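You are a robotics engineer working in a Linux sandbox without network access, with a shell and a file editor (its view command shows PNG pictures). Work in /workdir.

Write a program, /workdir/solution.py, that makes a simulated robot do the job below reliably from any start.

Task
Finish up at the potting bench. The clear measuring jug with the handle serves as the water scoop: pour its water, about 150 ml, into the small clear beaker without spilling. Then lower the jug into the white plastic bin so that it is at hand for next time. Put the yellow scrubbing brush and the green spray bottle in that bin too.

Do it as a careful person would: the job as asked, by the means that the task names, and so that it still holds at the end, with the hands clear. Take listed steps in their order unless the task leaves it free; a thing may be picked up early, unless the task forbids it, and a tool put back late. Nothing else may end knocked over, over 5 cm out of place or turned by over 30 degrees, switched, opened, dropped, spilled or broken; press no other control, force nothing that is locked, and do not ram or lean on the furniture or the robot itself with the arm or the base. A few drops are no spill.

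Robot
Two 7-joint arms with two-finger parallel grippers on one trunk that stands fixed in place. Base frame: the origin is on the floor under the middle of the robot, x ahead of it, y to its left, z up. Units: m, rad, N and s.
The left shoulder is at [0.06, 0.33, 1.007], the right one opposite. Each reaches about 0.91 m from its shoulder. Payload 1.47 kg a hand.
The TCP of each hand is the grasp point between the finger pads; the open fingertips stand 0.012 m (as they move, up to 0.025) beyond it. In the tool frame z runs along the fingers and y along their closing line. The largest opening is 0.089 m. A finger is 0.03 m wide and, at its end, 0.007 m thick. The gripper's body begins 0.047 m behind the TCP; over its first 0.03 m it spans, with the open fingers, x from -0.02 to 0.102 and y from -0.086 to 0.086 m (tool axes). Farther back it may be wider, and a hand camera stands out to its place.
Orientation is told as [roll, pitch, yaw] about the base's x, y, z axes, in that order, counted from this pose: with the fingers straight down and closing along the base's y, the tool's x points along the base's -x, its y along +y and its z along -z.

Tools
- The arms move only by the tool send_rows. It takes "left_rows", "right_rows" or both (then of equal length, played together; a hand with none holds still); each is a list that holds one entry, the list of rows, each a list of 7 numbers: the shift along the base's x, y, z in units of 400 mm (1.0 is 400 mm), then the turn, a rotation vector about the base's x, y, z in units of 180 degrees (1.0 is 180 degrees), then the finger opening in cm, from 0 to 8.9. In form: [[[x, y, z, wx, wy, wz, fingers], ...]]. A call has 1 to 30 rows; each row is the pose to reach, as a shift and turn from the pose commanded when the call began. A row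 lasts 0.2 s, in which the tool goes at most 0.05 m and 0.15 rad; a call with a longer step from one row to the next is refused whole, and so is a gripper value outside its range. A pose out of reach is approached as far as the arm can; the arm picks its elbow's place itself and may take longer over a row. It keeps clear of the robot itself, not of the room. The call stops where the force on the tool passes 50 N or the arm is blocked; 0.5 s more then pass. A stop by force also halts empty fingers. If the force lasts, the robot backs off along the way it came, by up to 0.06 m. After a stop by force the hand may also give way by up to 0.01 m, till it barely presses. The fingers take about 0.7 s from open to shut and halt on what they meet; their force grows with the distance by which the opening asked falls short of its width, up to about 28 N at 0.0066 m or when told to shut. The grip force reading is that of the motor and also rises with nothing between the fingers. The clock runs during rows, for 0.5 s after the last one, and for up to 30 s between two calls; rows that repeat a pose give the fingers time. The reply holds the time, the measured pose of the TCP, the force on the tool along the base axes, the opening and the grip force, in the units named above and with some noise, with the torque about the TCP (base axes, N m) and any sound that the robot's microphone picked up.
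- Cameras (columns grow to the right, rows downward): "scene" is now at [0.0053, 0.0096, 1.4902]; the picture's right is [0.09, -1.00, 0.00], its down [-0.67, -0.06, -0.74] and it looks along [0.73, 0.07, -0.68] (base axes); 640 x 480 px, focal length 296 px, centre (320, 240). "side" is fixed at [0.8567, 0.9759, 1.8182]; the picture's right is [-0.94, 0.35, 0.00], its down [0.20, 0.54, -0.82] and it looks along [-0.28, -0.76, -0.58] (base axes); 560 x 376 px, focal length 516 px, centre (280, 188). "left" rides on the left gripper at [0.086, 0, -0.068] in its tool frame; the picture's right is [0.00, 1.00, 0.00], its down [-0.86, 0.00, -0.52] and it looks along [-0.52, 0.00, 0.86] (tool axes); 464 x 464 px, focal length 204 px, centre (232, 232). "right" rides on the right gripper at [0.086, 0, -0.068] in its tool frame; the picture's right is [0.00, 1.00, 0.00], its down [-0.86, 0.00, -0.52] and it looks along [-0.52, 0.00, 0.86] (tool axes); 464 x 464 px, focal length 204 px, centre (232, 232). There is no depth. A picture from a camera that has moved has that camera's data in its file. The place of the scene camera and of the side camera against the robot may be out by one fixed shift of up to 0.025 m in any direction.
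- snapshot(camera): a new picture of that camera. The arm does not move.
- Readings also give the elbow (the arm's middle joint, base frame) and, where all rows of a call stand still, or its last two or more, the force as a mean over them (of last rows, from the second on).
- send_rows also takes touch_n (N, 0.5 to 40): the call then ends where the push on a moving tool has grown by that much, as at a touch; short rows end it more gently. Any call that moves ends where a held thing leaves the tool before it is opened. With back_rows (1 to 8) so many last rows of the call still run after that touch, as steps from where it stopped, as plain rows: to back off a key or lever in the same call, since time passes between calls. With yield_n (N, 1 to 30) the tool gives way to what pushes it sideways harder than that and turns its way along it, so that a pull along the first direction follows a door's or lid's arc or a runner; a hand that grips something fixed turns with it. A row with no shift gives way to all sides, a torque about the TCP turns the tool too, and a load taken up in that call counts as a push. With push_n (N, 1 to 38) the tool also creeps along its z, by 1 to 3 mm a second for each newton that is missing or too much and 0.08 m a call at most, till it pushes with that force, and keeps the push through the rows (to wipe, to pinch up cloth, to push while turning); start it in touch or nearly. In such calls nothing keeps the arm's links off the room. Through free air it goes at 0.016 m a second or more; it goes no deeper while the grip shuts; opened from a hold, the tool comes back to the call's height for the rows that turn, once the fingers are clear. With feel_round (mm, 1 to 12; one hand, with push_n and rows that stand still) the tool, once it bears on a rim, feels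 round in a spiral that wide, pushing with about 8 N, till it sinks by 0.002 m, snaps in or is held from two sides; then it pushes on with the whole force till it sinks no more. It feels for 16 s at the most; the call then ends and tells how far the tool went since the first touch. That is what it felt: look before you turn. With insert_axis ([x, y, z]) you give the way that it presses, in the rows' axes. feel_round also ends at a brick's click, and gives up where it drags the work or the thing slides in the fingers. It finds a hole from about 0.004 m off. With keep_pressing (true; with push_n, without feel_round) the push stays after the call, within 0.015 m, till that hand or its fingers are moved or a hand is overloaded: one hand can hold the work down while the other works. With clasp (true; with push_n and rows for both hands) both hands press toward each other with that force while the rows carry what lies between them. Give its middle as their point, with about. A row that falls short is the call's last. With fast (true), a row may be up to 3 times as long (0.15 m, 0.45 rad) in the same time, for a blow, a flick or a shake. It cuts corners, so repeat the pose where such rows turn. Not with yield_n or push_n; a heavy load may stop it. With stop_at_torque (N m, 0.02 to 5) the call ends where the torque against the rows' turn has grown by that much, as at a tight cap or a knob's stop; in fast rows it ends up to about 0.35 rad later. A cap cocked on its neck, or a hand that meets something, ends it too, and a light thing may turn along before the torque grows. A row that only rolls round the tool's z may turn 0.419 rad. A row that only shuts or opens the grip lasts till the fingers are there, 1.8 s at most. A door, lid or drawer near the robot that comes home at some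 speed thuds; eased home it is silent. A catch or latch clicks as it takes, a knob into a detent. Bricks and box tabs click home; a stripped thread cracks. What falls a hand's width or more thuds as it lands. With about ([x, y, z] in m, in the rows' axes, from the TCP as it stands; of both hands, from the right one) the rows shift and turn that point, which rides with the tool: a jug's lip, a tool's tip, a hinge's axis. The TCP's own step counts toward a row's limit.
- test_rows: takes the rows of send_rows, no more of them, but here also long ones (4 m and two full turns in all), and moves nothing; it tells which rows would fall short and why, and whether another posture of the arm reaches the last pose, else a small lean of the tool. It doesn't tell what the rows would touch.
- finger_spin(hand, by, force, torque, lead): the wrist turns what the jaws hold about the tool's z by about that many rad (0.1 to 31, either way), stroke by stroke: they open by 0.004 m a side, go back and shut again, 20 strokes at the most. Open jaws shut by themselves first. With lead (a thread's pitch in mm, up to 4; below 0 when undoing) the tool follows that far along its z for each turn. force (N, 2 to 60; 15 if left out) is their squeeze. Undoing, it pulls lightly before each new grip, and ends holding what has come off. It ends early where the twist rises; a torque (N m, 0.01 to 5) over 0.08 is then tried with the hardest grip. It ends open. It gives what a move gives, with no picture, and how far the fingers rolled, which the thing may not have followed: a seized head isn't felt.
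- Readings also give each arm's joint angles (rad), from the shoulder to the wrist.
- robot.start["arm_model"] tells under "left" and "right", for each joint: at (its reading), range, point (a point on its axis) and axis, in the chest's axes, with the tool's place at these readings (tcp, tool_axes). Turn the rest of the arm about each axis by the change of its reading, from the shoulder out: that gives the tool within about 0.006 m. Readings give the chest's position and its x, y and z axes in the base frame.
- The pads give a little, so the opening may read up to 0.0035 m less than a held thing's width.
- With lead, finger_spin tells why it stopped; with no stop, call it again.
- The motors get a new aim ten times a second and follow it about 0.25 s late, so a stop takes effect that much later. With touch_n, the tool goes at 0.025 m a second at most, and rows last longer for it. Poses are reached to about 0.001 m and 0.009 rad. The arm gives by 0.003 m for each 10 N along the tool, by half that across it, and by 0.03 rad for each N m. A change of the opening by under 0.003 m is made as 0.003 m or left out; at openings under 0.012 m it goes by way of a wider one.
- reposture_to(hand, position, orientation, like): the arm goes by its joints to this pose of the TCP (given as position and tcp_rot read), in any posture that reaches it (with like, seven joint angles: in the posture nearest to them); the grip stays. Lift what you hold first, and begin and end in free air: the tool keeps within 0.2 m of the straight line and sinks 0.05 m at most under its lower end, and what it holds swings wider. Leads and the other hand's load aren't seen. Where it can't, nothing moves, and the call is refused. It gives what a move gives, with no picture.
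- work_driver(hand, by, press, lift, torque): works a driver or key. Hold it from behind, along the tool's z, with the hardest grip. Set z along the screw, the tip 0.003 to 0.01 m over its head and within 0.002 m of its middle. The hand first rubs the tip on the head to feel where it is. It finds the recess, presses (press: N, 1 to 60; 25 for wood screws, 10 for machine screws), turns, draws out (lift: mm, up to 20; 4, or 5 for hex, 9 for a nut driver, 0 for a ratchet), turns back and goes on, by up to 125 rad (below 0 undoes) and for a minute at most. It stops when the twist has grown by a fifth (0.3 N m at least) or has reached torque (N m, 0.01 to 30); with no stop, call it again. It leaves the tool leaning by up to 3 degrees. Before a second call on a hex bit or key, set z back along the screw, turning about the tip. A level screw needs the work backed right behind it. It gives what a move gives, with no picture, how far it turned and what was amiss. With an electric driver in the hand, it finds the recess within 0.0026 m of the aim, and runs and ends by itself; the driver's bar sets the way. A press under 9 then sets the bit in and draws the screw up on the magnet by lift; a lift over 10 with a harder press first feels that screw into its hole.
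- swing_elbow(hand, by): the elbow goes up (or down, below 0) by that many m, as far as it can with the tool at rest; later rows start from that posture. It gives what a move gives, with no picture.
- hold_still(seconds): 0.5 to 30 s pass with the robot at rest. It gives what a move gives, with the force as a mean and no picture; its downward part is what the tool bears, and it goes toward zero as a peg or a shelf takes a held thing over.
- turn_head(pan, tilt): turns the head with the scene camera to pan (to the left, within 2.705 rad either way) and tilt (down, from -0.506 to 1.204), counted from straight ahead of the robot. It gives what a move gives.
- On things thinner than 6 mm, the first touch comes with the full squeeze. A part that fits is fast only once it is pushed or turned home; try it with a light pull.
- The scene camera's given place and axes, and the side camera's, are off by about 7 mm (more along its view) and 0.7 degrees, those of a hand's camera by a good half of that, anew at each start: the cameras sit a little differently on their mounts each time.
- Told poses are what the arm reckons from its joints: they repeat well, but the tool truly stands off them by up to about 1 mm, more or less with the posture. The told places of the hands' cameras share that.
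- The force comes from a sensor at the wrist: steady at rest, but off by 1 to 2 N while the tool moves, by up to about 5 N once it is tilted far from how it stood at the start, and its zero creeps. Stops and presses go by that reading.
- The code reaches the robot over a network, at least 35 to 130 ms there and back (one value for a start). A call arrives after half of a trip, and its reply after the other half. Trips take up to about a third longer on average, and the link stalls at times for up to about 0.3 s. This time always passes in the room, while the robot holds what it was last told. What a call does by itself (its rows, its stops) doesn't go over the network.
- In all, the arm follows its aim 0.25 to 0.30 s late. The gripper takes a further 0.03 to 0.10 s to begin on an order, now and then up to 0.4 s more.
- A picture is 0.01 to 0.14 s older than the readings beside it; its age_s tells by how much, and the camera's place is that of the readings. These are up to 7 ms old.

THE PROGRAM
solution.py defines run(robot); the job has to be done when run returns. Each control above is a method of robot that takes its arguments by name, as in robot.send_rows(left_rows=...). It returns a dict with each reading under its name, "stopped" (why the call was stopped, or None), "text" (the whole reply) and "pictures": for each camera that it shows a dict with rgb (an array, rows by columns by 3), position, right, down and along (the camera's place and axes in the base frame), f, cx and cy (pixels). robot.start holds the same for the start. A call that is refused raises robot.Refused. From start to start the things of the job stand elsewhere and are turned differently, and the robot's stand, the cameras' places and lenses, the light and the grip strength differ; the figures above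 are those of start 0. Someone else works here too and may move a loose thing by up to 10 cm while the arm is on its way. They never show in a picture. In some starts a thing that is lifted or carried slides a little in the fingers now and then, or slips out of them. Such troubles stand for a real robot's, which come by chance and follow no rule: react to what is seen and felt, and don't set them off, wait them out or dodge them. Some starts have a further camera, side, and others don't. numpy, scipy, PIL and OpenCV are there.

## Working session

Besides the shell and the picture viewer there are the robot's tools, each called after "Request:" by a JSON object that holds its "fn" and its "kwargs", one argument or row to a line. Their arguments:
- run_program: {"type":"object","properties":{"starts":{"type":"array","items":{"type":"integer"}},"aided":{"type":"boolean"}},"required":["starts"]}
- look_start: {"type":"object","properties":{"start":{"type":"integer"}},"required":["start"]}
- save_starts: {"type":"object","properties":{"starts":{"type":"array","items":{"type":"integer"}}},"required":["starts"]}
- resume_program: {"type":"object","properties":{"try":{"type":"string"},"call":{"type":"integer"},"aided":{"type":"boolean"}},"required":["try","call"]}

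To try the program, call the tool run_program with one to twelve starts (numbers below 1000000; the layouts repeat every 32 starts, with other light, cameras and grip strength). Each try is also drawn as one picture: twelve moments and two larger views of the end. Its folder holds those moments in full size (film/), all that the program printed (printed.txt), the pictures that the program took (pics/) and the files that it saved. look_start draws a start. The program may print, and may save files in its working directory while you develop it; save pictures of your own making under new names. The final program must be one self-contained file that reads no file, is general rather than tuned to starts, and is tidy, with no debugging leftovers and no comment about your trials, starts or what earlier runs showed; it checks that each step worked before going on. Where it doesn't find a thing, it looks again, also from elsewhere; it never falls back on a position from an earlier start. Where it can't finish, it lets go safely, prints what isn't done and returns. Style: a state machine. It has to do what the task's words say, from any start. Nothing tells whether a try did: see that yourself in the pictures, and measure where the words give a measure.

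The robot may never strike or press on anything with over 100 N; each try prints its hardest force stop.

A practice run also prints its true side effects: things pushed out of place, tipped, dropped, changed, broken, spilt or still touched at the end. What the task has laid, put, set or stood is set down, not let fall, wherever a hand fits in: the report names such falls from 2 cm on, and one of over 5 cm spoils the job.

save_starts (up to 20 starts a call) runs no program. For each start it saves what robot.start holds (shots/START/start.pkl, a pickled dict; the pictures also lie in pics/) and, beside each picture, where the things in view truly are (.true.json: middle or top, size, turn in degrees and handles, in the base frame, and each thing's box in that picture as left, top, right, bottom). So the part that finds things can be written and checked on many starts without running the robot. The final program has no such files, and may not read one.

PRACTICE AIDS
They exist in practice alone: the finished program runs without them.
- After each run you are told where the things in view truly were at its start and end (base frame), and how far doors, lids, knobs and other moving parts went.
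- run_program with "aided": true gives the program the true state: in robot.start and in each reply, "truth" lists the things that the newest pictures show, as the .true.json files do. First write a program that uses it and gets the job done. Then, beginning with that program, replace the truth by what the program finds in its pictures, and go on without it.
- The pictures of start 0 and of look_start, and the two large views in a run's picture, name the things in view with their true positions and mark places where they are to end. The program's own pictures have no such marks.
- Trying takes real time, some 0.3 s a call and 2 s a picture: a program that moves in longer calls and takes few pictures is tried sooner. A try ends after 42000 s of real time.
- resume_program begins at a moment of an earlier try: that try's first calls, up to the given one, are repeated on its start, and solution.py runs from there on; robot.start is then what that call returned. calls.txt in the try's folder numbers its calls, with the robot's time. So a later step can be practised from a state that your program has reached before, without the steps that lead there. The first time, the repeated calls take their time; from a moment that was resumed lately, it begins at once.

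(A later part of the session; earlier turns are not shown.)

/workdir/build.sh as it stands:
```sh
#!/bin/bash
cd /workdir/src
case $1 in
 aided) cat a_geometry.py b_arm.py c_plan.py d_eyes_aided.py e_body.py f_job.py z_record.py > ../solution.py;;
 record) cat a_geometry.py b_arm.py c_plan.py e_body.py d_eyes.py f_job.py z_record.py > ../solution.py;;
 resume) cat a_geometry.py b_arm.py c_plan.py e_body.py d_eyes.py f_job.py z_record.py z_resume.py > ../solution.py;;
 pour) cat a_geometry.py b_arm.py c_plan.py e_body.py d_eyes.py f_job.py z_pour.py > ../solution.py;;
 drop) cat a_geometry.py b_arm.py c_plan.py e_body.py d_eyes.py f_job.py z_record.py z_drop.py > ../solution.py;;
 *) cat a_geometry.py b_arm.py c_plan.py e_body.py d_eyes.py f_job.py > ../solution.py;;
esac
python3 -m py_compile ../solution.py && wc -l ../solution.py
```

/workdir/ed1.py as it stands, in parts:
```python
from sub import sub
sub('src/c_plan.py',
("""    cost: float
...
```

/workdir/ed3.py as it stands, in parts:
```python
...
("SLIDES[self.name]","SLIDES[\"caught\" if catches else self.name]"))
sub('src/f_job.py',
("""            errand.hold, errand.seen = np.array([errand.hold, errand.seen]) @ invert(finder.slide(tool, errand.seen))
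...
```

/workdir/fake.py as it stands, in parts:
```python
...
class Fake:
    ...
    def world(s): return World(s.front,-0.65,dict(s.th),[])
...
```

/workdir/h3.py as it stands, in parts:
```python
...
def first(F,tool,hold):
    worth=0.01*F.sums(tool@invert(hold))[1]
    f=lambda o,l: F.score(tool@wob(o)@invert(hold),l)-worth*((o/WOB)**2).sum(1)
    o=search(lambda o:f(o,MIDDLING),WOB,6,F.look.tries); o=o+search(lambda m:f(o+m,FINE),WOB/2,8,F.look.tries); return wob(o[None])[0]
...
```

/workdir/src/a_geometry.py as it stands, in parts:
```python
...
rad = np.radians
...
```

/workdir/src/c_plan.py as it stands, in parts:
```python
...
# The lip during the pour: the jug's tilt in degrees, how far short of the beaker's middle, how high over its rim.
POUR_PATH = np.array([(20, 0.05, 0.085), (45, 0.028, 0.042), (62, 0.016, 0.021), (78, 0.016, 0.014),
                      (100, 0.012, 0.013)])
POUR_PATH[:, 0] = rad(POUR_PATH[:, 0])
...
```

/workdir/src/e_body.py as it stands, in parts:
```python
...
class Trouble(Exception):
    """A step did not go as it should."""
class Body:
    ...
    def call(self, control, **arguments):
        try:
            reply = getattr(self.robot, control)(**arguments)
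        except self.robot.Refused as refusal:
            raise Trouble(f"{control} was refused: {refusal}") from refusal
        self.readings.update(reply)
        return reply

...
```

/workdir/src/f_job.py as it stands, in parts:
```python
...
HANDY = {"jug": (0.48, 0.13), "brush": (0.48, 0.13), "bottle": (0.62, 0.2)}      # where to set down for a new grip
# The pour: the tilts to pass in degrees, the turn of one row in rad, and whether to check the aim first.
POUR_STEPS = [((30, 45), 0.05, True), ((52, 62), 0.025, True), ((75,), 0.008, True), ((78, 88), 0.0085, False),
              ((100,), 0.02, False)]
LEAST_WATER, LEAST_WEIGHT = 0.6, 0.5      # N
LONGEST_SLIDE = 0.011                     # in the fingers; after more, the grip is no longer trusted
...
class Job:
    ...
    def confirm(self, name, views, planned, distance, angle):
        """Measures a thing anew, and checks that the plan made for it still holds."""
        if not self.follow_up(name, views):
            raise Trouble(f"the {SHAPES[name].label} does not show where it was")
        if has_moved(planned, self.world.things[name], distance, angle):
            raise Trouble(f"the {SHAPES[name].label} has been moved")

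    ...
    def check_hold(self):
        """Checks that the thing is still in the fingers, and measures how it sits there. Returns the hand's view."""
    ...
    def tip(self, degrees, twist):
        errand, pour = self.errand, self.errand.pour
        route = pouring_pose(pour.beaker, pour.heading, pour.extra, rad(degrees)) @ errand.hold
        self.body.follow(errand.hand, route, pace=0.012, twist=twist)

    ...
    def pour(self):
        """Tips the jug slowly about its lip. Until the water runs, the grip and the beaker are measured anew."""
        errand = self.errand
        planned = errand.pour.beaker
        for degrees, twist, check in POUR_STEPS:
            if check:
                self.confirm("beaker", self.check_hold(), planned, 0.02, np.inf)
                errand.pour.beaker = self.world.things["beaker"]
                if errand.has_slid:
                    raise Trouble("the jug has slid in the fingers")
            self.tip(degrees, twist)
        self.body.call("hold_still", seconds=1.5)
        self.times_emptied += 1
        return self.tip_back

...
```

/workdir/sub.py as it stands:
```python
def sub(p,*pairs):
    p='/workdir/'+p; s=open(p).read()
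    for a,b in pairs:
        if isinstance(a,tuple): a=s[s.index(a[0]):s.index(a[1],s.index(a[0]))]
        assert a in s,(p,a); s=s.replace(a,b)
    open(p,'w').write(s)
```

View /workdir/v/a.png

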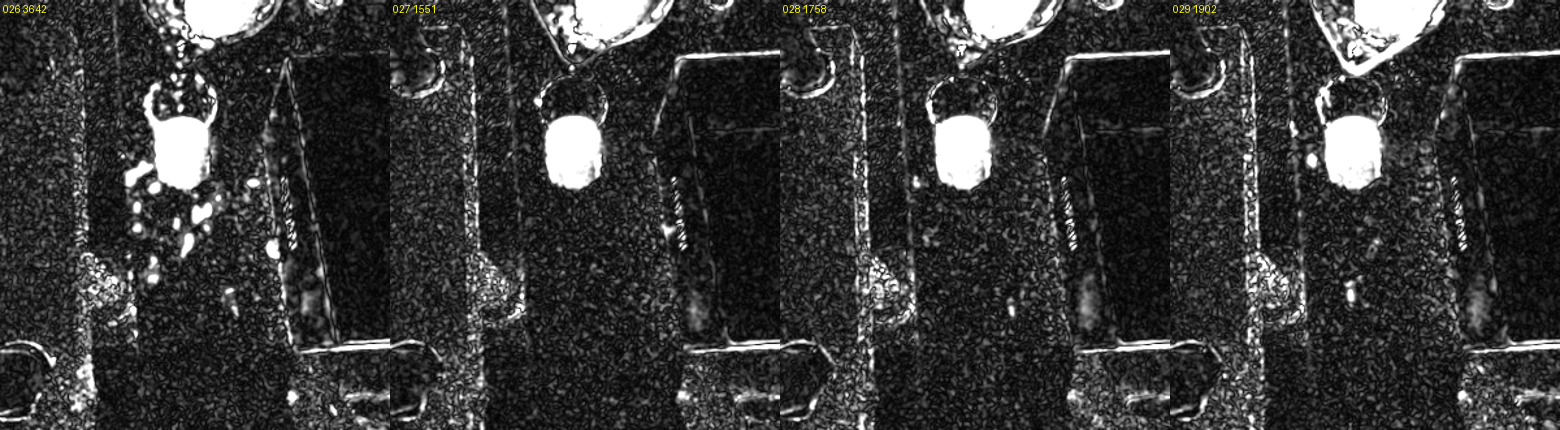

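```bash
cd /workdir && python3 - <<'E'
from sub import sub
sub('src/f_job.py',
("""# The pour: the tilts to pass in degrees, the turn of one row in rad, and whether to check the aim first.
POUR_STEPS = [((30, 45), 0.05, True), ((52, 62), 0.025, True), ((75,), 0.008, True), ((78, 88), 0.0085, False),
              ((100,), 0.02, False)]
""","""# The pour: the tilts to pass in degrees, and the turn of one row in rad. The water runs in the last step only.
POUR_STEPS = [((30, 45), 0.05), ((52, 58), 0.025), ((62, 78, 88, 100), 0.03)]
"""),
('''        """Tips the jug slowly about its lip. Until the water runs, the grip and the beaker are measured anew."""
''','''        """Tips the jug about its lip. Until the water runs, the grip and the beaker are measured anew.

        Then it is emptied in one even turn: a full stream holds together, whereas a trickle scatters drops.
        """
'''),
("""        for degrees, twist, check in POUR_STEPS:
            if check:
                self.confirm("beaker", self.check_hold(), planned, 0.02, np.inf)
                errand.pour.beaker = self.world.things["beaker"]
                if errand.has_slid:
                    raise Trouble("the jug has slid in the fingers")
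            self.tip(degrees, twist)
        self.body.call("hold_still", seconds=1.5)
""","""        for degrees, twist in POUR_STEPS:
            self.confirm("beaker", self.check_hold(), planned, 0.02, np.inf)
            errand.pour.beaker = self.world.things["beaker"]
            if errand.has_slid:
                raise Trouble("the jug has slid in the fingers")
            self.tip(degrees, twist)
        self.body.call("hold_still", seconds=2.5)
"""))
sub('src/c_plan.py',("""(62, 0.016, 0.021), (78, 0.016, 0.014),
                      (100, 0.012, 0.013)])""","""(62, 0.016, 0.019), (78, 0.016, 0.012),
                      (100, 0.012, 0.012)])"""))
E
./build.sh && export OMP_NUM_THREADS=1 && timeout 550 python3 fake.py 1 0 1 2 3 2>&1 | tail -12; ./build.sh record; cat src/d_eyes.py
```

```text
2037 ../solution.py
0 OK [1, 2, 1] ['lying brush'] ['move bin', 'SLIP brush lying', 'collarl[0.66 0.32]'] 1.3/7(1s) 0.9/6(3s) 1.9/5(1s) 16.1/20(1s) 2.8/3(0s) calls 110 rows 510 pics 56 26s bring: the bin has been moved. bring: the right hand was stopped: the held thing left the tool.
1 OK [1, 1, 1] [] ['slide brush 0.020', 'collarl[0.77 0.19]'] 1.1/8(1s) 3.6/6(1s) 1.8/2(0s) calls 87 rows 450 pics 43 16s
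2 OK [1, 1, 1] [] ['slide brush 0.020', 'collarl[0.73 0.17]', 'slide bottle 0.020'] 2.4/8(2s) 1.1/5(0s) 3.5/4(0s) calls 88 rows 432 pics 43 13s
3 FAIL [3, 1, 1] ['lying jug'] ['move jug', 'SLIP jug lying', 'collarl[0.7  0.17]'] 1.1/6(2s) 1.2/3(1s) 1.1/1(0s) calls 117 rows 484 pics 55 78s approach: the jug has been moved. bring: the right hand was stopped: the held thing left the tool. Not done: the jug is not in the bin (no hand could take it there).
2074 ../solution.py
# ---------------------------------------------------------------- pictures

# Shades as log(red / green) and log(blue / green), less those of the bench's wood. Gloss makes them paler.
SHADES = {"wood": [(0.03, -0.07), (-0.06, 0.1)], "wall": [(-0.45, 0.07)], "white": [(-0.34, 0.35)],
          "yellow": [(-0.19, -0.48), (-0.23, -0.25), (-0.26, -0.05)], "green": [(-0.97, -0.25), (-0.62, -0.2)],
          "orange": [(0.1, -0.55), (0.14, -1.0), (0.14, -1.5)]}
PALE = {"white": ("white",), "printed": ("white", "yellow", "green", "orange")}
USUAL_WOOD = np.float32([0.43, -0.47, 4.65])


def sample(image, pixels):
    """The image's values at pixel positions (..., 2); zero outside it."""
    flat = pixels.reshape(-1, 2).astype(np.float32)
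    values = cv2.remap(image, np.resize(flat, (len(flat) // 1000 + 1, 1000, 2)), None, cv2.INTER_LINEAR)
    return values.reshape((-1,) + image.shape[2:])[:len(flat)].reshape(pixels.shape[:-1] + image.shape[2:])


def blurred(image, blur):
    return cv2.GaussianBlur(image, (0, 0), blur)


def slope(image, blur):
    return (0.5 + 0.5 * blur) * np.dstack(np.gradient(blurred(image, blur))[::-1])


def fill(image, pixels, value):
    corners = np.round(8 * np.clip(pixels, -3000, 3000)).astype(np.int32)
    cv2.fillConvexPoly(image, cv2.convexHull(corners), value, cv2.LINE_8, 3)


def across(pixels, within):
    """Unit steps in the picture across a curve (..., points, 2), away from a pixel within it."""
    along = np.gradient(pixels, axis=-2)
    normal = along[..., ::-1] * (1, -1) / (length(along)[..., None] + 1e-9)
    return normal * np.sign(np.sum(normal * (pixels - within), -1, keepdims=True))


def bench_grid(xs, ys, z=BENCH):
    return np.stack(np.broadcast_arrays(xs[:, None], ys, z), -1)


def hand_parts(opening):
    """Convex parts that cover the fingers, their links and the gripper's body in a picture."""
    y, tip = opening / 2, finger_tip(opening)
    finger = [(y - 0.0005, tip), (y + 0.009, tip), (y - 0.0005, tip - 0.04), (y + 0.013, tip - 0.04)]
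    link = [(y - 0.0005, tip - 0.033), (y + 0.015, tip - 0.033), (y / 2 + 0.002, -0.055), (0.06, -0.055)]
    parts = [np.array([(x, side * y, z) for x in (-0.0165, 0.0165) for y, z in outline])
             for side in (-1, 1) for outline in (finger, link)]
    return parts + [combinations((-0.03, 0.022), (-0.07, 0.07), (-0.06, -0.045)).T]


@dataclass
class Camera:
    """What has been learnt about a camera."""
    offset: np.ndarray = field(default_factory=lambda: np.zeros(3))     # from its told place, in its own axes
    wood: np.ndarray = None                                             # how it sees the bench


class View:
    """One picture. For a hand's camera, hand is the tool's pose and the opening of the fingers."""

    def __init__(self, picture, camera, hand=None):
        self.camera, self.hand = camera, hand
        self.axes = np.stack([picture[key] for key in ("right", "down", "along")], 1)
        self.told_position = picture["position"]
        self.focal, self.centre = picture["f"], np.array([picture["cx"], picture["cy"]]) - 0.5
        self.size = picture["rgb"].shape[1::-1]
        red, green, blue = np.moveaxis(np.log(blurred(picture["rgb"].astype(np.float32), 0.6) + 4), -1, 0)
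        colours = np.dstack([red - green, blue - green, green])
        self.wood = self.wood_in(colours) if camera.wood is None else camera.wood
        self.colours = colours - self.wood
        red, blue, green = np.moveaxis(self.colours, -1, 0)
        self.apart = {name: np.min([np.hypot(red - a, blue - b) for a, b in shades], 0)
                      for name, shades in SHADES.items()}
        speckle = np.uint8(np.minimum(1000 * length(slope(blue + green, 0.7)), 255))
        self.calm = 1 / (1 + (cv2.medianBlur(speckle, 19)[..., None] / np.float32(20)) ** 2)

    @property
    def position(self):
        return self.told_position + self.axes @ self.camera.offset

    def wood_in(self, colours):
        seen = sample(colours, self.project(bench_grid(np.arange(0.4, 0.9, 0.01), np.arange(-0.6, 0.6, 0.01))))
        seen = seen[(np.abs(seen - USUAL_WOOD) < (0.3, 0.35, 0.7)).all(-1)]
        return np.median(seen, 0) if len(seen) > 200 else USUAL_WOOD

    def project(self, points):
        local = (points - self.position) @ self.axes
        return self.centre + self.focal * local[..., :2] / np.maximum(local[..., 2:], 0.01)

    def mask(self, bodies):
        """1 where the convex bodies (sets of points) show."""
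        image = np.zeros(self.size[::-1], np.float32)
        for points in bodies:
            points = points[(points - self.position) @ self.axes[:, 2] > 0.01]
            if len(points) > 2:
                fill(image, self.project(points), 1)
        return image


def remembered(method):
    """Keeps what the method returns in the memory of its object."""
    def recall(self, key):
        if key not in self.memory:
            self.memory[key] = method(self, key)
        return self.memory[key]
    return recall


class Sight:
    """A view made ready for one search: blind where known things are in the way."""

    def __init__(self, view, world=None, name=None):
        self.view, self.project = view, view.project
        self.memory = {}
        things = {other: pose for other, pose in (world.things if world else {}).items() if other != name}
        covers = [carry_points(things[other], part) for other in things.keys() - {"bin"}
                  for _, part in SHAPES[other].parts]
        if view.hand:
            covers += [carry_points(view.hand[0], part) for part in hand_parts(view.hand[1])]
        self.open = 1 - view.mask(covers)
        self.plain = 1.0       # zero before a pale background
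        if world:
            ys = np.arange(world.right_end, 1.0, 0.04)
            top = bench_grid(np.arange(world.front, world.wall, 0.04), ys).reshape(-1, 3)
            wall = combinations([world.wall], ys - 0.3, np.linspace(BENCH - 0.1, BENCH + 0.2, 8)).T
            self.plain = view.mask([top, wall])
            if "bin" in things:
                self.plain *= 1 - view.mask([carry_points(things["bin"], SHAPES["bin"].points)])

    @remembered
    def evidence(self, colour):
        """Per pixel: 1 for that colour, -1 for the background, and less for what may stand in front."""
        apart, names = self.view.apart, PALE.get(colour, (colour,))
        near, others = (np.min([apart[name] for name in apart if (name in names) == own], 0) for own in (True, False))
        own = np.clip(2 * (others - near) / (others + near), -1, 1)
        background = np.minimum(apart["wood"], apart["wall"]) <= others
        evidence = np.where(background | (own > 0), own, 0.3 * own) * self.open
        return np.minimum(evidence, self.plain) if colour in PALE else evidence

    @remembered
    def slopes(self, blur):
        """Per pixel, two vectors of length up to 1: toward more veil of clear plastic, and toward the darker.

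        A clear wall makes what is behind it greyer; it lightens what is dark and dims what is light.
        """
        def level(vectors, noise):
            return vectors / np.sqrt(blurred(np.sum(vectors ** 2, -1), blur) + noise ** 2)[..., None]

        (red, blue, green), calm = np.moveaxis(self.view.colours, -1, 0), self.view.calm
        way = np.tanh((0.6 - blurred(blue + green, 3)) / 0.2)[..., None]
        slopes = np.dstack([level(slope(blue - red, blur) + 0.7 * way * calm * slope(blue + green, blur), 0.03),
                            level(-calm * slope(green, blur), 0.02)])
        return slopes * cv2.erode(self.open, np.ones((5, 5)))[..., None]


# ---------------------------------------------------------------- how well poses fit a picture

COARSE, MIDDLING, FINE = 0.003, 0.0012, 0.0006      # how far an edge may be off and still count, in m


class Coloured:
    """The look of an opaque thing: the colours within its outline."""
    round, tries, enough, least_seen = False, 36, 0.4, 40

    def __init__(self, parts):
        self.colours = list(dict.fromkeys(colour for colour, _ in parts))
        self.parts = [corners for _, corners in parts]
        self.labels = [1 + self.colours.index(colour) for colour, _ in parts]
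        self.middles = np.array([corners.mean(0) for corners in self.parts])
        self.weights = [{"white": 0.5, "printed": 0.3}.get(colour, 1.0) for colour in self.colours]
        self.spots = [hull_points([0.8 * part + 0.2 * part.mean(0) for own, part in parts if own == colour],
                                  24 // len(self.colours)) for colour in self.colours]

    def rough(self, sight, poses):
        return sum(weight * sample(sight.evidence(colour), sight.project(carry_points(poses, spots))).sum(1)
                   for colour, weight, spots in zip(self.colours, self.weights, self.spots))

    def fit(self, sight, poses, _):
        """For each pose: the evidence for it, and how much there could be."""
        sums = np.zeros((len(poses), 2))
        pixels = [sight.project(carry_points(poses, part)) for part in self.parts]
        far_to_near = np.argsort(-length(carry_points(poses, self.middles) - sight.view.position))
        low = np.clip(np.hstack(pixels).min(1), 0, sight.view.size).astype(int)
        high = np.clip(np.hstack(pixels).max(1) + 2, 0, sight.view.size).astype(int)
        for k in np.flatnonzero((high > low).all(1)):
            labels = np.zeros((high[k] - low[k])[::-1], np.uint8)
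            for part in far_to_near[k]:
                fill(labels, pixels[part][k] - low[k], self.labels[part])
            for label, (colour, weight) in enumerate(zip(self.colours, self.weights), 1):
                seen = sight.evidence(colour)[low[k, 1]:high[k, 1], low[k, 0]:high[k, 0]][labels == label]
                sums[k] += weight * seen.sum(), weight * np.abs(seen).sum()
        return sums


@dataclass
class Curve:
    """A line that shows on a clear thing."""
    points: np.ndarray
    within: float              # the height of a point on the thing's axis that lies on its inner side
    outer: float               # the weight of the edge on its outer side,
    inner: float = 0.0         # and of that on its inner side, if it is a ridge
    half_width: float = 0.0    # of the ridge
    breadth: float = 0.0       # of a flat strap, along y
    dark: bool = False         # a dark line, and not a veil
    upright: bool = False      # only there while the thing is upright


class Clear:
    """The look of a clear, round vessel: its edges."""
    round, tries, enough, least_seen = True, 150, 0.27, 30

    def __init__(self, foot, rim, height, side_weight, curves):
        self.foot, self.flare, self.height = foot, (rim - foot) / height, height
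        self.curves, self.side_weight = curves, side_weight

    def sides(self, sight, poses):
        """The two lines along which the wall turns away from the camera."""
        x, y, z = carry_points(invert(poses), sight.view.position[None])[:, 0].T
        heights = self.height * np.linspace(0.2, 0.9, 6)
        radii = self.foot + self.flare * heights
        grazing = np.arccos(np.clip((self.foot + self.flare * z) / np.hypot(x, y), -1, 1))[:, None]
        for angle in np.arctan2(y, x)[:, None] + [-grazing, grazing]:
            points = np.stack(np.broadcast_arrays(radii * np.cos(angle), radii * np.sin(angle), heights), -1)
            yield Curve(points, self.height / 2, self.side_weight * (grazing > 0))

    def rough(self, sight, poses):
        return self.fit(sight, poses, COARSE)[:, 0]

    def fit(self, sight, poses, leeway):
        """For each pose: the evidence for it, and how much there could be."""
        view = sight.view
        distance = length(carry_points(poses, np.array([[0, 0, self.height]])).mean((0, 1)) - view.position)
        blur = 0.7 * 1.7 ** round(np.log(np.clip(leeway * view.focal / distance / 0.7, 1, 14)) / np.log(1.7))
        sums = np.zeros((len(poses), 2))
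        for curve in [*self.curves, *self.sides(sight, poses)]:
            if curve.upright and tilt_of(poses).mean() > rad(15):
                continue
            points = carry_points(poses, curve.points)
            pixels = view.project(points)
            normal = across(pixels, view.project(carry_points(poses, np.array([[0, 0, curve.within]]))))
            reach = np.hypot(0.9 + 0.6 * blur, curve.half_width * view.focal / length(points - view.position))
            if curve.breadth:
                edge = view.project(carry_points(poses, curve.points + (0, curve.breadth / 2, 0)))
                reach = np.maximum(reach, np.abs(np.sum((edge - pixels) * normal, -1)))
            edges = [(reach, -curve.outer), (-reach, curve.inner)] if curve.inner else [(0 * reach, -curve.outer)]
            for step, weight in edges:
                seen = sample(sight.slopes(blur), pixels + step[..., None] * normal)
                sums[:, 0] += (weight * np.sum((seen[..., 2:] if curve.dark else seen[..., :2]) * normal, -1)).sum(1)
            sums[:, 1] += (abs(curve.outer + curve.inner) * sample(sight.open, pixels)).sum(1)
        return sums


LOOKS = {name: Coloured(shape.parts) for name, shape in SHAPES.items() if shape.parts}
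LOOKS["jug"] = Clear(JUG_FOOT, JUG_RIM, JUG_HEIGHT, 0.5, [
    Curve(line(jug_rim(), 0.008) - (0, 0, 0.001), JUG_HEIGHT, 1.0, 0.6, 0.0014),
    Curve(line(JUG_HANDLE, 0.01), 0.07, 1.0, 1.0, 0.004, breadth=0.02),
    Curve(ring(0.0, JUG_FOOT, count=20), 0.0, 0.5),
    Curve(ring(0.026, 0.0502, count=20), 0.026, 0.8, upright=True)])      # the water
LOOKS["beaker"] = Clear(0.034, 0.034, BEAKER_HEIGHT, 1.0, [
    Curve(ring(BEAKER_HEIGHT - 0.001, 0.034, count=30), BEAKER_HEIGHT, 1.0, 1.0, 0.0008, dark=True),
    Curve(ring(0.0, 0.034, count=16), 0.0, 0.7)])
# Before the white of the bin the jug is too faint to be searched for, but it can be measured where it was put.
JUG_IN_BIN = Clear(JUG_FOOT, JUG_RIM, JUG_HEIGHT, 0.5, [
    Curve(line(jug_rim(), 0.008) - (0, 0, 0.001), JUG_HEIGHT, 1.0),
    Curve(ring(0.004, 0.047, count=30), 0.004, -1.0)])


# ---------------------------------------------------------------- finding things

# How a held thing may move: downward, across the pads and along their closing line in m, and about the tool's axes
# in rad. A slide counts if it fits the picture better by so many per cent. What is caught by the fingers also tilts.
STILL = np.array([0.0022, 0.0003, 0.0001, 0.0034, 0.016, 0.0034])
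SLIDES = {"jug": (np.array([0.01, 0.0015, 0.0003, 0.015, 0.07, 0.015]), 5),
          "brush": (np.array([0.025, 0.003, 0.0003, 0.015, 0.03, 0.015]), 4),
          "bottle": (np.array([0.01, 0.0015, 0.0003, 0.015, 0.015, 0.015]), 6),
          "caught": (np.array([0.02, 0.005, 0.0015, 0.06, 0.5, 0.25]), 10)}


def search(score, spread, rounds, count):
    """The offsets from zero, of about this spread, with the highest score (cross-entropy search)."""
    dice = np.random.default_rng(0)
    best = middle = np.zeros(len(spread))
    scatter = np.diag(np.square(spread))
    for _ in range(rounds):
        tries = np.vstack([best, middle, dice.multivariate_normal(middle, scatter, count)])
        elite = tries[np.argsort(-score(tries), kind="stable")[:count // 6]]
        best, scatter = elite[0], 0.3 * scatter + 0.7 * (elite - middle).T @ (elite - middle) / len(elite)
        middle = elite.mean(0)
    return best


def mount_offset(views):
    """How far a hand's camera is off its told place, from the outline of the open, black fingertips."""
    def contrast(offsets):
        total = -2 * np.sum((offsets / 0.02) ** 2, 1)
        for view, side in itertools.product(views, (-1, 1)):
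            (tool, opening), bright = view.hand, np.exp(view.colours[..., 2])
            y, tip = opening / 2 + 0.0005, 0.0105
            outline = line([(0.015, y + 0.007, -0.004), (0.015, y + 0.007, tip), (0.015, y, tip), (-0.015, y, tip),
                            (-0.015, y, -0.012)], 0.0015)
            points = carry_points(tool, np.vstack([outline, (0.005, y + 0.003, 0.0)]) * (1, side, 1))
            pixels = view.project(points - (offsets @ view.axes.T)[:, None])
            edge, normal = pixels[:, :-1], across(pixels[:, :-1], pixels[:, -1:])
            for reach in (1.0, 3.5):
                step = sample(bright, edge + reach * normal) - sample(bright, edge - reach * normal)
                total += np.tanh(step).sum(1) * (sample(bright, pixels[:, -1]) < 0.5)
        return total
    return search(contrast, (0.003, 0.003, 0.004), 16, 200)


def motions(offsets):
    return shift(*offsets[:, :3].T) @ turn(offsets[:, 3:])


def grid(xs, ys, yaws=(0.0,)):
    x, y, yaw = combinations(xs, ys, yaws)
    return place(x, y, BENCH, yaw)


class Finder:
    """Fits one thing to a set of views."""

    def __init__(self, name, views, world, look=None):
        self.name, self.shape, self.look, self.world = name, SHAPES[name], look or LOOKS[name], world
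        self.sights = [Sight(view, world, name) for view in views]

    def score(self, poses, leeway=FINE):
        return sum(self.look.fit(sight, poses, leeway)[:, 0] for sight in self.sights)

    def sums(self, pose, count=2):
        """The evidence for the pose, and how much there could be, in so many views that show it best."""
        sums = np.array([self.look.fit(sight, pose[None], FINE)[0] for sight in self.sights])
        return sums[np.argsort(-sums[:, 0])[:count]].sum(0)

    def quality(self, pose):
        """The share of the possible evidence. One view will do if the thing is hidden in the others."""
        one, two = (evidence / max(possible, self.look.least_seen)
                    for evidence, possible in (self.sums(pose, 1), self.sums(pose)))
        return max(0.85 * one, two)

    def shows(self, pose):
        return self.quality(pose) > self.look.enough

    def nudged(self, pose, offsets):
        """The pose shifted, and turned about the thing's middle, by each of the offsets (count, 6)."""
        middle = shift(*self.shape.middle[0])
        return advance(pose @ middle, offsets[:, :3], offsets[:, 3:]) @ invert(middle)

    def settle(self, pose, distance, leeway, rounds):
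        """The best pose about this far from the given one. A standing thing stays on its foot."""
        fallen, span = has_fallen(pose), np.ptp(self.shape.points[:, 0])
        spread = distance * np.array([1, 1, 0.3 * fallen, 6 * fallen, 6 * fallen, 2.5 / span])
        worth = 0.0005 * self.sums(pose)[1]

        def score(offsets):
            return self.score(self.nudged(pose, offsets), leeway) - worth * length(offsets / (spread + 1e-9))

        return self.nudged(pose, search(score, spread, rounds * (1 + fallen), self.look.tries)[None])[0]

    def near(self, pose):
        return self.settle(self.settle(pose, 0.005, MIDDLING, 5), 0.002, FINE, 6)

    def likeliest(self, poses, count):
        scores = np.concatenate([sum(self.look.rough(sight, part) for sight in self.sights)
                                 for part in np.array_split(poses, len(poses) // 2000 + 1)])
        return poses[np.argsort(-scores)[:count]]

    def among(self, low, high, attitude=np.eye(4)):
        """The best pose with this attitude, turned any way, between two corners of a patch of the bench."""
        low = np.maximum(low, (self.world.front, self.world.right_end))
        high = np.maximum(np.minimum(high, (self.world.wall, 1.0)), low + 0.01)
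        if self.look.round and tilt_of(attitude) == 0:
            spots = self.likeliest(grid(*map(np.arange, low, high, (0.006, 0.006))), 80)
            spots = spots[:, None] @ shift(*combinations(*[np.linspace(-0.003, 0.003, 5)] * 2))
            closest = self.score(spots.reshape(-1, 4, 4)).reshape(len(spots), -1).argmax(1)
            poses = (spots[range(len(spots)), closest, None] @ turn_z(rad(np.arange(0, 360, 10)))).reshape(-1, 4, 4)
        else:
            poses = grid(*map(np.arange, low, high, (0.018, 0.018)), rad(np.arange(0, 360, 20))) @ attitude
        poses = self.likeliest(poses, 200)
        poses = poses[np.argsort(-self.score(poses, MIDDLING))]
        tries = []
        while len(poses) and len(tries) < 4:
            tries.append(self.settle(poses[0], 0.005, MIDDLING, 4))
            move, spin = difference(poses[0], poses)
            poses = poses[(length(move) > (0.012 if self.look.round else 0.03)) | (length(spin) > 0.5)]
        return self.near(tries[np.argmax(self.score(np.array(tries)))])

    def around(self, pose, reach=0.13):
        """The thing where it was, unless it clearly fits better somewhere close by. None if it doesn't show."""
        here = self.near(pose)
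        middle = carry_points(pose, self.shape.middle)[0, :2]
        attitudes = self.shape.lying() if has_fallen(pose) else [np.eye(4)]
        there = self.better(here, [self.among(middle - reach, middle + reach, attitude) for attitude in attitudes])
        return there if self.shows(there) else None

    def anywhere(self, may_lie, unless=None):
        """The best pose on the whole bench, unless the given one is about as good. None if it doesn't show."""
        attitudes, leftmost = ([np.eye(4), *self.shape.lying()], 0.9) if may_lie else ([np.eye(4)], 0.7)
        poses = [] if unless is None else [unless]
        poses += [self.among((-1, -1), (2, leftmost), attitude) for attitude in attitudes]
        pose = self.better(poses[0], poses[1:])
        return pose if self.shows(pose) else None

    def better(self, pose, rivals):
        """The best of the rivals if it is clearly better than the pose, else the pose."""
        scores = [self.score(each[None])[0] for each in (pose, *rivals)]
        scores[0] += 0.08 * abs(scores[0])
        return (pose, *rivals)[np.argmax(scores)]

    def as_seen(self, tool, hold):
        """The hold as the hand's camera sees it. At this short range it differs a little from the true one."""
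        play = np.repeat([0.0015, 0.02], 3)
        worth = 0.01 * self.sums(tool @ invert(hold))[1]

        def score(offsets, leeway):
            strain = np.sum((offsets / play) ** 2, 1)
            return self.score(tool @ motions(offsets) @ invert(hold), leeway) - worth * strain

        rough = search(lambda offsets: score(offsets, MIDDLING), play, 6, self.look.tries)
        fine = rough + search(lambda more: score(rough + more, FINE), play / 2, 8, self.look.tries)
        return hold @ invert(motions(fine[None])[0])

    def slide(self, tool, seen, catches):
        """How the thing has moved in the tool's frame since it was seen: not at all, unless that shows clearly."""
        loose, clear_gain = SLIDES["caught" if catches else self.name]
        worth = 0.01 * self.sums(tool @ invert(seen))[1]
        down = -tool[2, :3] * (1, 0, 1) / (length(tool[2, [0, 2]]) + 1e-9)
        ways = np.array([down, np.cross(down, (0, 1, 0)), (0, 1, 0)])

        def slides(offsets):
            return motions(np.c_[offsets[:, :3] @ ways, offsets[:, 3:]])

        def score(offsets, play=loose, leeway=FINE):
            strain = np.sum((offsets / play) ** 2, 1) + (np.minimum(offsets[:, 0], 0) / 0.002) ** 2
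            return self.score(tool @ slides(offsets) @ invert(seen), leeway) - worth * strain

        def close_in(offsets, spread, play=loose, leeway=FINE):
            return offsets + search(lambda more: score(offsets + more, play, leeway), spread * play, 8, self.look.tries)

        same = close_in(np.zeros(6), 0.45, STILL)
        firsts = same, close_in(same, 1.0, leeway=COARSE)
        others = np.array([close_in(close_in(first, 0.3, leeway=MIDDLING), 0.15) for first in firsts])
        gains = score(others) - score(same[None])
        best = slides(others)[np.argmax(gains)]
        return best if gains.max() > clear_gain * worth and self.shows(tool @ best @ invert(seen)) else np.eye(4)


def find_bench(views):
    """The bench's front edge and right end, from where wood shows at its height."""
    xs, ys = np.arange(0.15, 1.15, 0.004), np.arange(-1.0, 0.6, 0.01)
    wood = sum(sample(Sight(view).evidence("wood"), view.project(bench_grid(xs, ys))) for view in views)
    deep = round(BENCH_DEPTH / 0.004)
    first = np.argmax(np.convolve(wood[:, ys > -0.5].sum(1), np.ones(deep), "valid"))
    end = np.argmin(np.cumsum(wood[first:first + deep].sum(0)))
    return xs[first], min(ys[end], -0.5)


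def find_clutter(views, world):
    """Low boxes over the patches of the bench where no wood shows and no known thing is."""
    xs, ys = np.arange(world.front + 0.02, world.wall - 0.02, 0.01), np.arange(world.right_end + 0.03, 0.9, 0.01)
    seen = []
    for view in views:
        known = view.mask([carry_points(pose, SHAPES[name].points) for name, pose in world.things.items()])
        evidence = Sight(view).evidence("wood") * (1 - cv2.dilate(known, np.ones((7, 7))))
        seen.append(sample(evidence, view.project(bench_grid(xs, ys))))
    covered = (np.min(seen, 0) < -0.1) & (np.max(seen, 0) < 0.5)
    patches, _ = ndimage.label(ndimage.binary_opening(ndimage.binary_closing(covered), np.ones((5, 5))))
    return [box_solid((xs[x][0] - 0.025, ys[y][0] - 0.025, BENCH), (xs[x][-1] + 0.025, ys[y][-1] + 0.025, BENCH + 0.04))
            for x, y in ndimage.find_objects(patches)]


def scene_offset(view, world):
    """How far the head's camera is off its told place, from the things that the hands' cameras have found."""
    finders = [Finder(name, [view], world) for name in world.things]
    possible = [max(finder.sums(world.things[finder.name])[1], finder.look.least_seen) for finder in finders]

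    def score(offsets):
        back = shift(*-(offsets @ view.axes.T).T)
        return sum(finder.score(back @ world.things[finder.name], MIDDLING) / most
                   for finder, most in zip(finders, possible))
    return view.camera.offset + search(score, (0.012, 0.012, 0.012), 12, 48)


class Eyes:
    """The hands' cameras and the head's."""

    def __init__(self, body):
        self.body = body
        self.cameras = {name: Camera() for name in (*HANDS, "scene")}
        self.first_views = [self.view_of(hand, body.readings["pictures"][hand]) for hand in HANDS]
        self.overview = None      # the hands' first views of the whole bench

    def view_of(self, name, picture):
        hand = (self.body.tool(name), self.body.width(name)) if name in HANDS else None
        return View(picture, self.cameras[name], hand)

    def look(self, *names):
        """New pictures of these cameras, or of all."""
        return [self.view_of(name, self.body.picture(name)) for name in names or self.cameras]

    def get_bearings(self, views):
        """Learns from a picture of each camera how it sees and sits, and returns a first map of the bench."""
        *self.overview, scene_view = views
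        for view in views:
            view.camera.wood = view.wood
        for view, first_view in zip(self.overview, self.first_views):
            view.camera.offset = mount_offset([view, first_view])
        world = World(*find_bench(self.overview), {}, [])
        for name in SHAPES:
            pose = Finder(name, self.overview, world).anywhere(may_lie=False)
            if pose is not None:
                world = world.moved(name, pose)
        if world.things:
            scene_view.camera.offset = scene_offset(scene_view, world)
        return world

    def with_clutter(self, world):
        return replace(world, clutter=find_clutter(self.overview, world))
```

Request:
{"fn": "run_program", "kwargs": {
  "starts": [3212,3213,3214,3215,3216,3217,3218,3219,3220,3221,3222,3223],
  "aided": false
}}

```text
start 3212: the program ran to its end; ended at 259 s after 129 calls; force stops 0; side effects: none; picture: runs/030_start3212/film.png
truly, at the start (base frame, m): measuring jug middle [0.449, 0.365, 0.972], turned -116.0 degrees; lab beaker middle [0.407, -0.083, 0.947], turned 23.0 degrees; linen basket middle [0.722, -0.293, 0.95], turned 64.0 degrees; bench brush middle [0.391, -0.26, 0.942], turned -106.0 degrees; plant mister middle [0.654, 0.239, 1.012], turned -70.0 degrees; plant mister trigger middle [0.644, 0.268, 1.08], turned to -0.0 degrees (shut 0.0, open 20.0)
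truly, at the end (base frame, m): measuring jug middle [0.688, -0.198, 0.976], turned 122.0 degrees; lab beaker middle [0.407, -0.083, 0.947], turned 23.0 degrees; linen basket middle [0.722, -0.293, 0.95], turned 64.0 degrees; bench brush middle [0.774, -0.368, 0.946], turned 4.0 degrees; plant mister middle [0.852, -0.266, 1.016], turned -87.0 degrees
truly, parts that move: plant mister trigger turns from 0 (shut) to 20 (open) degrees: -0 at the start, -0 to -0 on the way, -0 at the end
Done: the water is in the beaker; the jug, the brush and the spray bottle are in the bin.

start 3213: the program ran to its end; ended at 280 s after 148 calls; force stops 0; side effects: none; picture: runs/030_start3213/film.png
truly, at the start (base frame, m): measuring jug middle [0.429, 0.185, 0.972], turned -171.0 degrees; lab beaker middle [0.382, 0.053, 0.947], turned 80.0 degrees; linen basket middle [0.698, -0.072, 0.95], turned 92.0 degrees; bench brush middle [0.408, -0.329, 0.942], turned -175.0 degrees; plant mister middle [0.599, 0.173, 1.012], turned -33.0 degrees; plant mister trigger middle [0.573, 0.189, 1.08], turned to -0.0 degrees (shut 0.0, open 20.0)
truly, at the end (base frame, m): measuring jug middle [0.639, -0.022, 0.976], turned 148.0 degrees; lab beaker middle [0.382, 0.053, 0.947], turned 80.0 degrees; linen basket middle [0.698, -0.072, 0.95], turned 92.0 degrees; bench brush middle [0.778, -0.117, 0.946], turned -118.0 degrees; plant mister middle [0.589, -0.145, 1.016], turned -94.0 degrees; plant mister trigger middle [0.591, -0.115, 1.084], turned to -0.0 degrees (shut 0.0, open 20.0)
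truly, parts that move: plant mister trigger turns from 0 (shut) to 20 (open) degrees: -0 at the start, -0 to -0 on the way, -0 at the end
Trouble in approach: the brush has been moved.
Done: the water is in the beaker; the jug, the brush and the spray bottle are in the bin.

start 3214: the program ran to its end; ended at 306 s after 167 calls; force stops 0; side effects: none; picture: runs/030_start3214/film.png
truly, at the start (base frame, m): measuring jug middle [0.473, 0.249, 0.972], turned -148.0 degrees; lab beaker middle [0.42, 0.073, 0.947], turned 29.0 degrees; linen basket middle [0.716, -0.147, 0.95], turned -164.0 degrees; bench brush middle [0.394, -0.24, 0.942], turned 106.0 degrees; plant mister middle [0.68, 0.379, 1.012], turned 73.0 degrees; plant mister trigger middle [0.671, 0.35, 1.08], turned to -0.0 degrees (shut 0.0, open 20.0)
truly, at the end (base frame, m): measuring jug middle [0.688, -0.126, 0.976], turned 120.0 degrees; lab beaker middle [0.42, 0.073, 0.947], turned 29.0 degrees; linen basket middle [0.716, -0.147, 0.95], turned -164.0 degrees; bench brush middle [0.703, -0.264, 0.946], turned 16.0 degrees; plant mister middle [0.763, -0.035, 1.016], turned 76.0 degrees
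truly, parts that move: plant mister trigger turns from 0 (shut) to 20 (open) degrees: -0 at the start, -0 to -0 on the way, -0 at the end
Done: the water is in the beaker; the jug, the brush and the spray bottle are in the bin.

start 3215: the program ran to its end; ended at 335 s after 182 calls; force stops 0; side effects: none; picture: runs/030_start3215/film.png
truly, at the start (base frame, m): measuring jug middle [0.414, 0.153, 0.972], turned -106.0 degrees; lab beaker middle [0.62, 0.176, 0.947], turned 156.0 degrees; linen basket middle [0.739, -0.063, 0.95], turned 92.0 degrees; bench brush middle [0.478, -0.437, 0.942], turned 33.0 degrees; plant mister middle [0.856, 0.36, 1.012], turned 7.0 degrees
truly, at the end (base frame, m): measuring jug middle [0.668, 0.0, 0.976], turned 149.0 degrees; lab beaker middle [0.62, 0.176, 0.947], turned 156.0 degrees; linen basket middle [0.739, -0.063, 0.95], turned 92.0 degrees; bench brush middle [0.701, -0.13, 0.946], turned 32.0 degrees; plant mister middle [0.834, 0.037, 1.016], turned 77.0 degrees
truly, parts that move: plant mister trigger turns from 0 (shut) to 20 (open) degrees: -0 at the start, -0 to -0 on the way, -0 at the end
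Trouble in bring: the bin has been moved.
Done: the water is in the beaker; the jug, the brush and the spray bottle are in the bin.

start 3216: the simulator could not run this start; take another

start 3217: the program ran to its end; ended at 246 s after 130 calls; force stops 0; side effects: none; picture: runs/030_start3217/film.png
truly, at the start (base frame, m): measuring jug middle [0.42, 0.252, 0.972], turned -71.0 degrees; lab beaker middle [0.407, -0.09, 0.947], turned 139.0 degrees; linen basket middle [0.711, -0.161, 0.95], turned 178.0 degrees; bench brush middle [0.498, -0.249, 0.942], turned 81.0 degrees; plant mister middle [0.61, 0.259, 1.012], turned -154.0 degrees; plant mister trigger middle [0.637, 0.272, 1.08], turned to -0.0 degrees (shut 0.0, open 20.0)
truly, at the end (base frame, m): measuring jug middle [0.672, -0.102, 0.976], turned 124.0 degrees; lab beaker middle [0.407, -0.09, 0.947], turned 139.0 degrees; linen basket middle [0.711, -0.161, 0.95], turned 178.0 degrees; bench brush middle [0.683, -0.256, 0.946], turned 28.0 degrees; plant mister middle [0.793, -0.037, 1.016], turned 176.0 degrees
truly, parts that move: plant mister trigger turns from 0 (shut) to 20 (open) degrees: -0 at the start, -0 to -0 on the way, -0 at the end
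Done: the water is in the beaker; the jug, the brush and the spray bottle are in the bin.

start 3218: the program ran to its end; ended at 239 s after 129 calls; force stops 0; side effects: none; picture: runs/030_start3218/film.png
truly, at the start (base frame, m): measuring jug middle [0.55, 0.173, 0.972], turned 121.0 degrees; lab beaker middle [0.407, -0.198, 0.947], turned 178.0 degrees; linen basket middle [0.74, -0.115, 0.95], turned 84.0 degrees; bench brush middle [0.451, -0.386, 0.942], turned 146.0 degrees; plant mister middle [0.877, 0.29, 1.012], turned 90.0 degrees
truly, at the end (base frame, m): measuring jug middle [0.735, -0.071, 0.976], turned 114.0 degrees; lab beaker middle [0.407, -0.198, 0.947], turned 178.0 degrees; linen basket middle [0.74, -0.115, 0.95], turned 84.0 degrees; bench brush middle [0.654, -0.185, 0.946], turned -36.0 degrees; plant mister middle [0.63, -0.03, 1.016], turned 56.0 degrees; plant mister trigger middle [0.613, -0.055, 1.084], turned to -0.0 degrees (shut 0.0, open 20.0)
truly, parts that move: plant mister trigger turns from 0 (shut) to 20 (open) degrees: -0 at the start, -0 to -0 on the way, -0 at the end
Done: the water is in the beaker; the jug, the brush and the spray bottle are in the bin.

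start 3219: the program ran to its end; ended at 262 s after 136 calls; force stops 0; side effects: none; picture: runs/030_start3219/film.png
truly, at the start (base frame, m): measuring jug middle [0.449, 0.356, 0.972], turned -87.0 degrees; lab beaker middle [0.48, 0.165, 0.947], turned 56.0 degrees; linen basket middle [0.713, 0.064, 0.95], turned 175.0 degrees; bench brush middle [0.448, -0.376, 0.942], turned -32.0 degrees; plant mister middle [0.694, 0.384, 1.012], turned -44.0 degrees; plant mister trigger middle [0.672, 0.405, 1.08], turned to -0.0 degrees (shut 0.0, open 20.0)
truly, at the end (base frame, m): measuring jug middle [0.693, 0.148, 0.976], turned 144.0 degrees; lab beaker middle [0.48, 0.165, 0.947], turned 56.0 degrees; linen basket middle [0.713, 0.064, 0.95], turned 175.0 degrees; bench brush middle [0.662, -0.011, 0.946], turned 26.0 degrees; plant mister middle [0.753, -0.031, 1.016], turned -128.0 degrees
truly, parts that move: plant mister trigger turns from 0 (shut) to 20 (open) degrees: -0 at the start, -0 to -0 on the way, -0 at the end
refused 129 reposture_to it found no way there; nothing moved
Done: the water is in the beaker; the jug, the brush and the spray bottle are in the bin.

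start 3220: the program ran to its end; ended at 239 s after 132 calls; force stops 0; side effects: none; picture: runs/030_start3220/film.png
truly, at the start (base frame, m): measuring jug middle [0.517, 0.294, 0.972], turned 114.0 degrees; lab beaker middle [0.343, 0.016, 0.947], turned -87.0 degrees; linen basket middle [0.628, -0.074, 0.95], turned -169.0 degrees; bench brush middle [0.488, -0.418, 0.942], turned 82.0 degrees; plant mister middle [0.807, 0.329, 1.012], turned 36.0 degrees
truly, at the end (base frame, m): measuring jug middle [0.566, -0.018, 0.976], turned 101.0 degrees; lab beaker middle [0.343, 0.016, 0.947], turned -87.0 degrees; linen basket middle [0.628, -0.074, 0.95], turned -169.0 degrees; bench brush middle [0.669, -0.125, 0.946], turned 70.0 degrees; plant mister middle [0.661, 0.05, 1.016], turned 12.0 degrees; plant mister trigger middle [0.631, 0.044, 1.084], turned to -0.0 degrees (shut 0.0, open 20.0)
truly, parts that move: plant mister trigger turns from 0 (shut) to 20 (open) degrees: -0 at the start, -0 to -0 on the way, -0 at the end
Done: the water is in the beaker; the jug, the brush and the spray bottle are in the bin.

start 3221: the program ran to its end; ended at 243 s after 129 calls; force stops 0; side effects: none; picture: runs/030_start3221/film.png
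truly, at the start (base frame, m): measuring jug middle [0.497, 0.352, 0.972], turned -126.0 degrees; lab beaker middle [0.652, 0.149, 0.947], turned -118.0 degrees; linen basket middle [0.767, -0.106, 0.95], turned 96.0 degrees; bench brush middle [0.521, -0.321, 0.942], turned 87.0 degrees; plant mister middle [0.853, 0.341, 1.012], turned -176.0 degrees
truly, at the end (base frame, m): measuring jug middle [0.674, -0.085, 0.976], turned 126.0 degrees; lab beaker middle [0.652, 0.149, 0.947], turned -118.0 degrees; linen basket middle [0.767, -0.106, 0.95], turned 96.0 degrees; bench brush middle [0.839, -0.16, 0.946], turned 36.0 degrees; plant mister middle [0.814, -0.022, 1.016], turned 155.0 degrees
truly, parts that move: plant mister trigger turns from 0 (shut) to 20 (open) degrees: -0 at the start, -0 to -0 on the way, -0 at the end
Done: the water is in the beaker; the jug, the brush and the spray bottle are in the bin.

start 3222: the program ran to its end; ended at 246 s after 130 calls; force stops 0; side effects: none; picture: runs/030_start3222/film.png
truly, at the start (base frame, m): measuring jug middle [0.37, 0.181, 0.972], turned 63.0 degrees; lab beaker middle [0.389, -0.099, 0.947], turned -116.0 degrees; linen basket middle [0.693, -0.27, 0.95], turned -172.0 degrees; bench brush middle [0.368, -0.495, 0.942], turned -162.0 degrees; plant mister middle [0.673, 0.133, 1.012], turned 161.0 degrees; plant mister trigger middle [0.702, 0.123, 1.08], turned to -0.0 degrees (shut 0.0, open 20.0)
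truly, at the end (base frame, m): measuring jug middle [0.654, -0.181, 0.976], turned 153.0 degrees; lab beaker middle [0.389, -0.099, 0.947], turned -116.0 degrees; linen basket middle [0.693, -0.27, 0.95], turned -172.0 degrees; bench brush middle [0.673, -0.337, 0.946], turned -142.0 degrees; plant mister middle [0.788, -0.379, 1.016], turned 130.0 degrees
truly, parts that move: plant mister trigger turns from 0 (shut) to 20 (open) degrees: -0 at the start, -0 to -0 on the way, -0 at the end
Done: the water is in the beaker; the jug, the brush and the spray bottle are in the bin.

start 3223: the program ran to its end; ended at 238 s after 130 calls; force stops 0; side effects: none; picture: runs/030_start3223/film.png
truly, at the start (base frame, m): measuring jug middle [0.532, 0.267, 0.972], turned -41.0 degrees; lab beaker middle [0.347, -0.108, 0.947], turned 0.0 degrees; linen basket middle [0.654, -0.033, 0.95], turned -91.0 degrees; bench brush middle [0.446, -0.323, 0.942], turned 52.0 degrees; plant mister middle [0.761, 0.246, 1.012], turned -110.0 degrees
truly, at the end (base frame, m): measuring jug middle [0.595, -0.061, 0.976], turned -110.0 degrees; lab beaker middle [0.347, -0.108, 0.947], turned 0.0 degrees; linen basket middle [0.654, -0.033, 0.95], turned -91.0 degrees; bench brush middle [0.762, -0.079, 0.946], turned 60.0 degrees; plant mister middle [0.549, 0.067, 1.016], turned -150.0 degrees; plant mister trigger middle [0.575, 0.083, 1.084], turned to -0.0 degrees (shut 0.0, open 20.0)
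truly, parts that move: plant mister trigger turns from 0 (shut) to 20 (open) degrees: -0 at the start, -0 to -0 on the way, -0 at the end
Done: the water is in the beaker; the jug, the brush and the spray bottle are in the bin.
```

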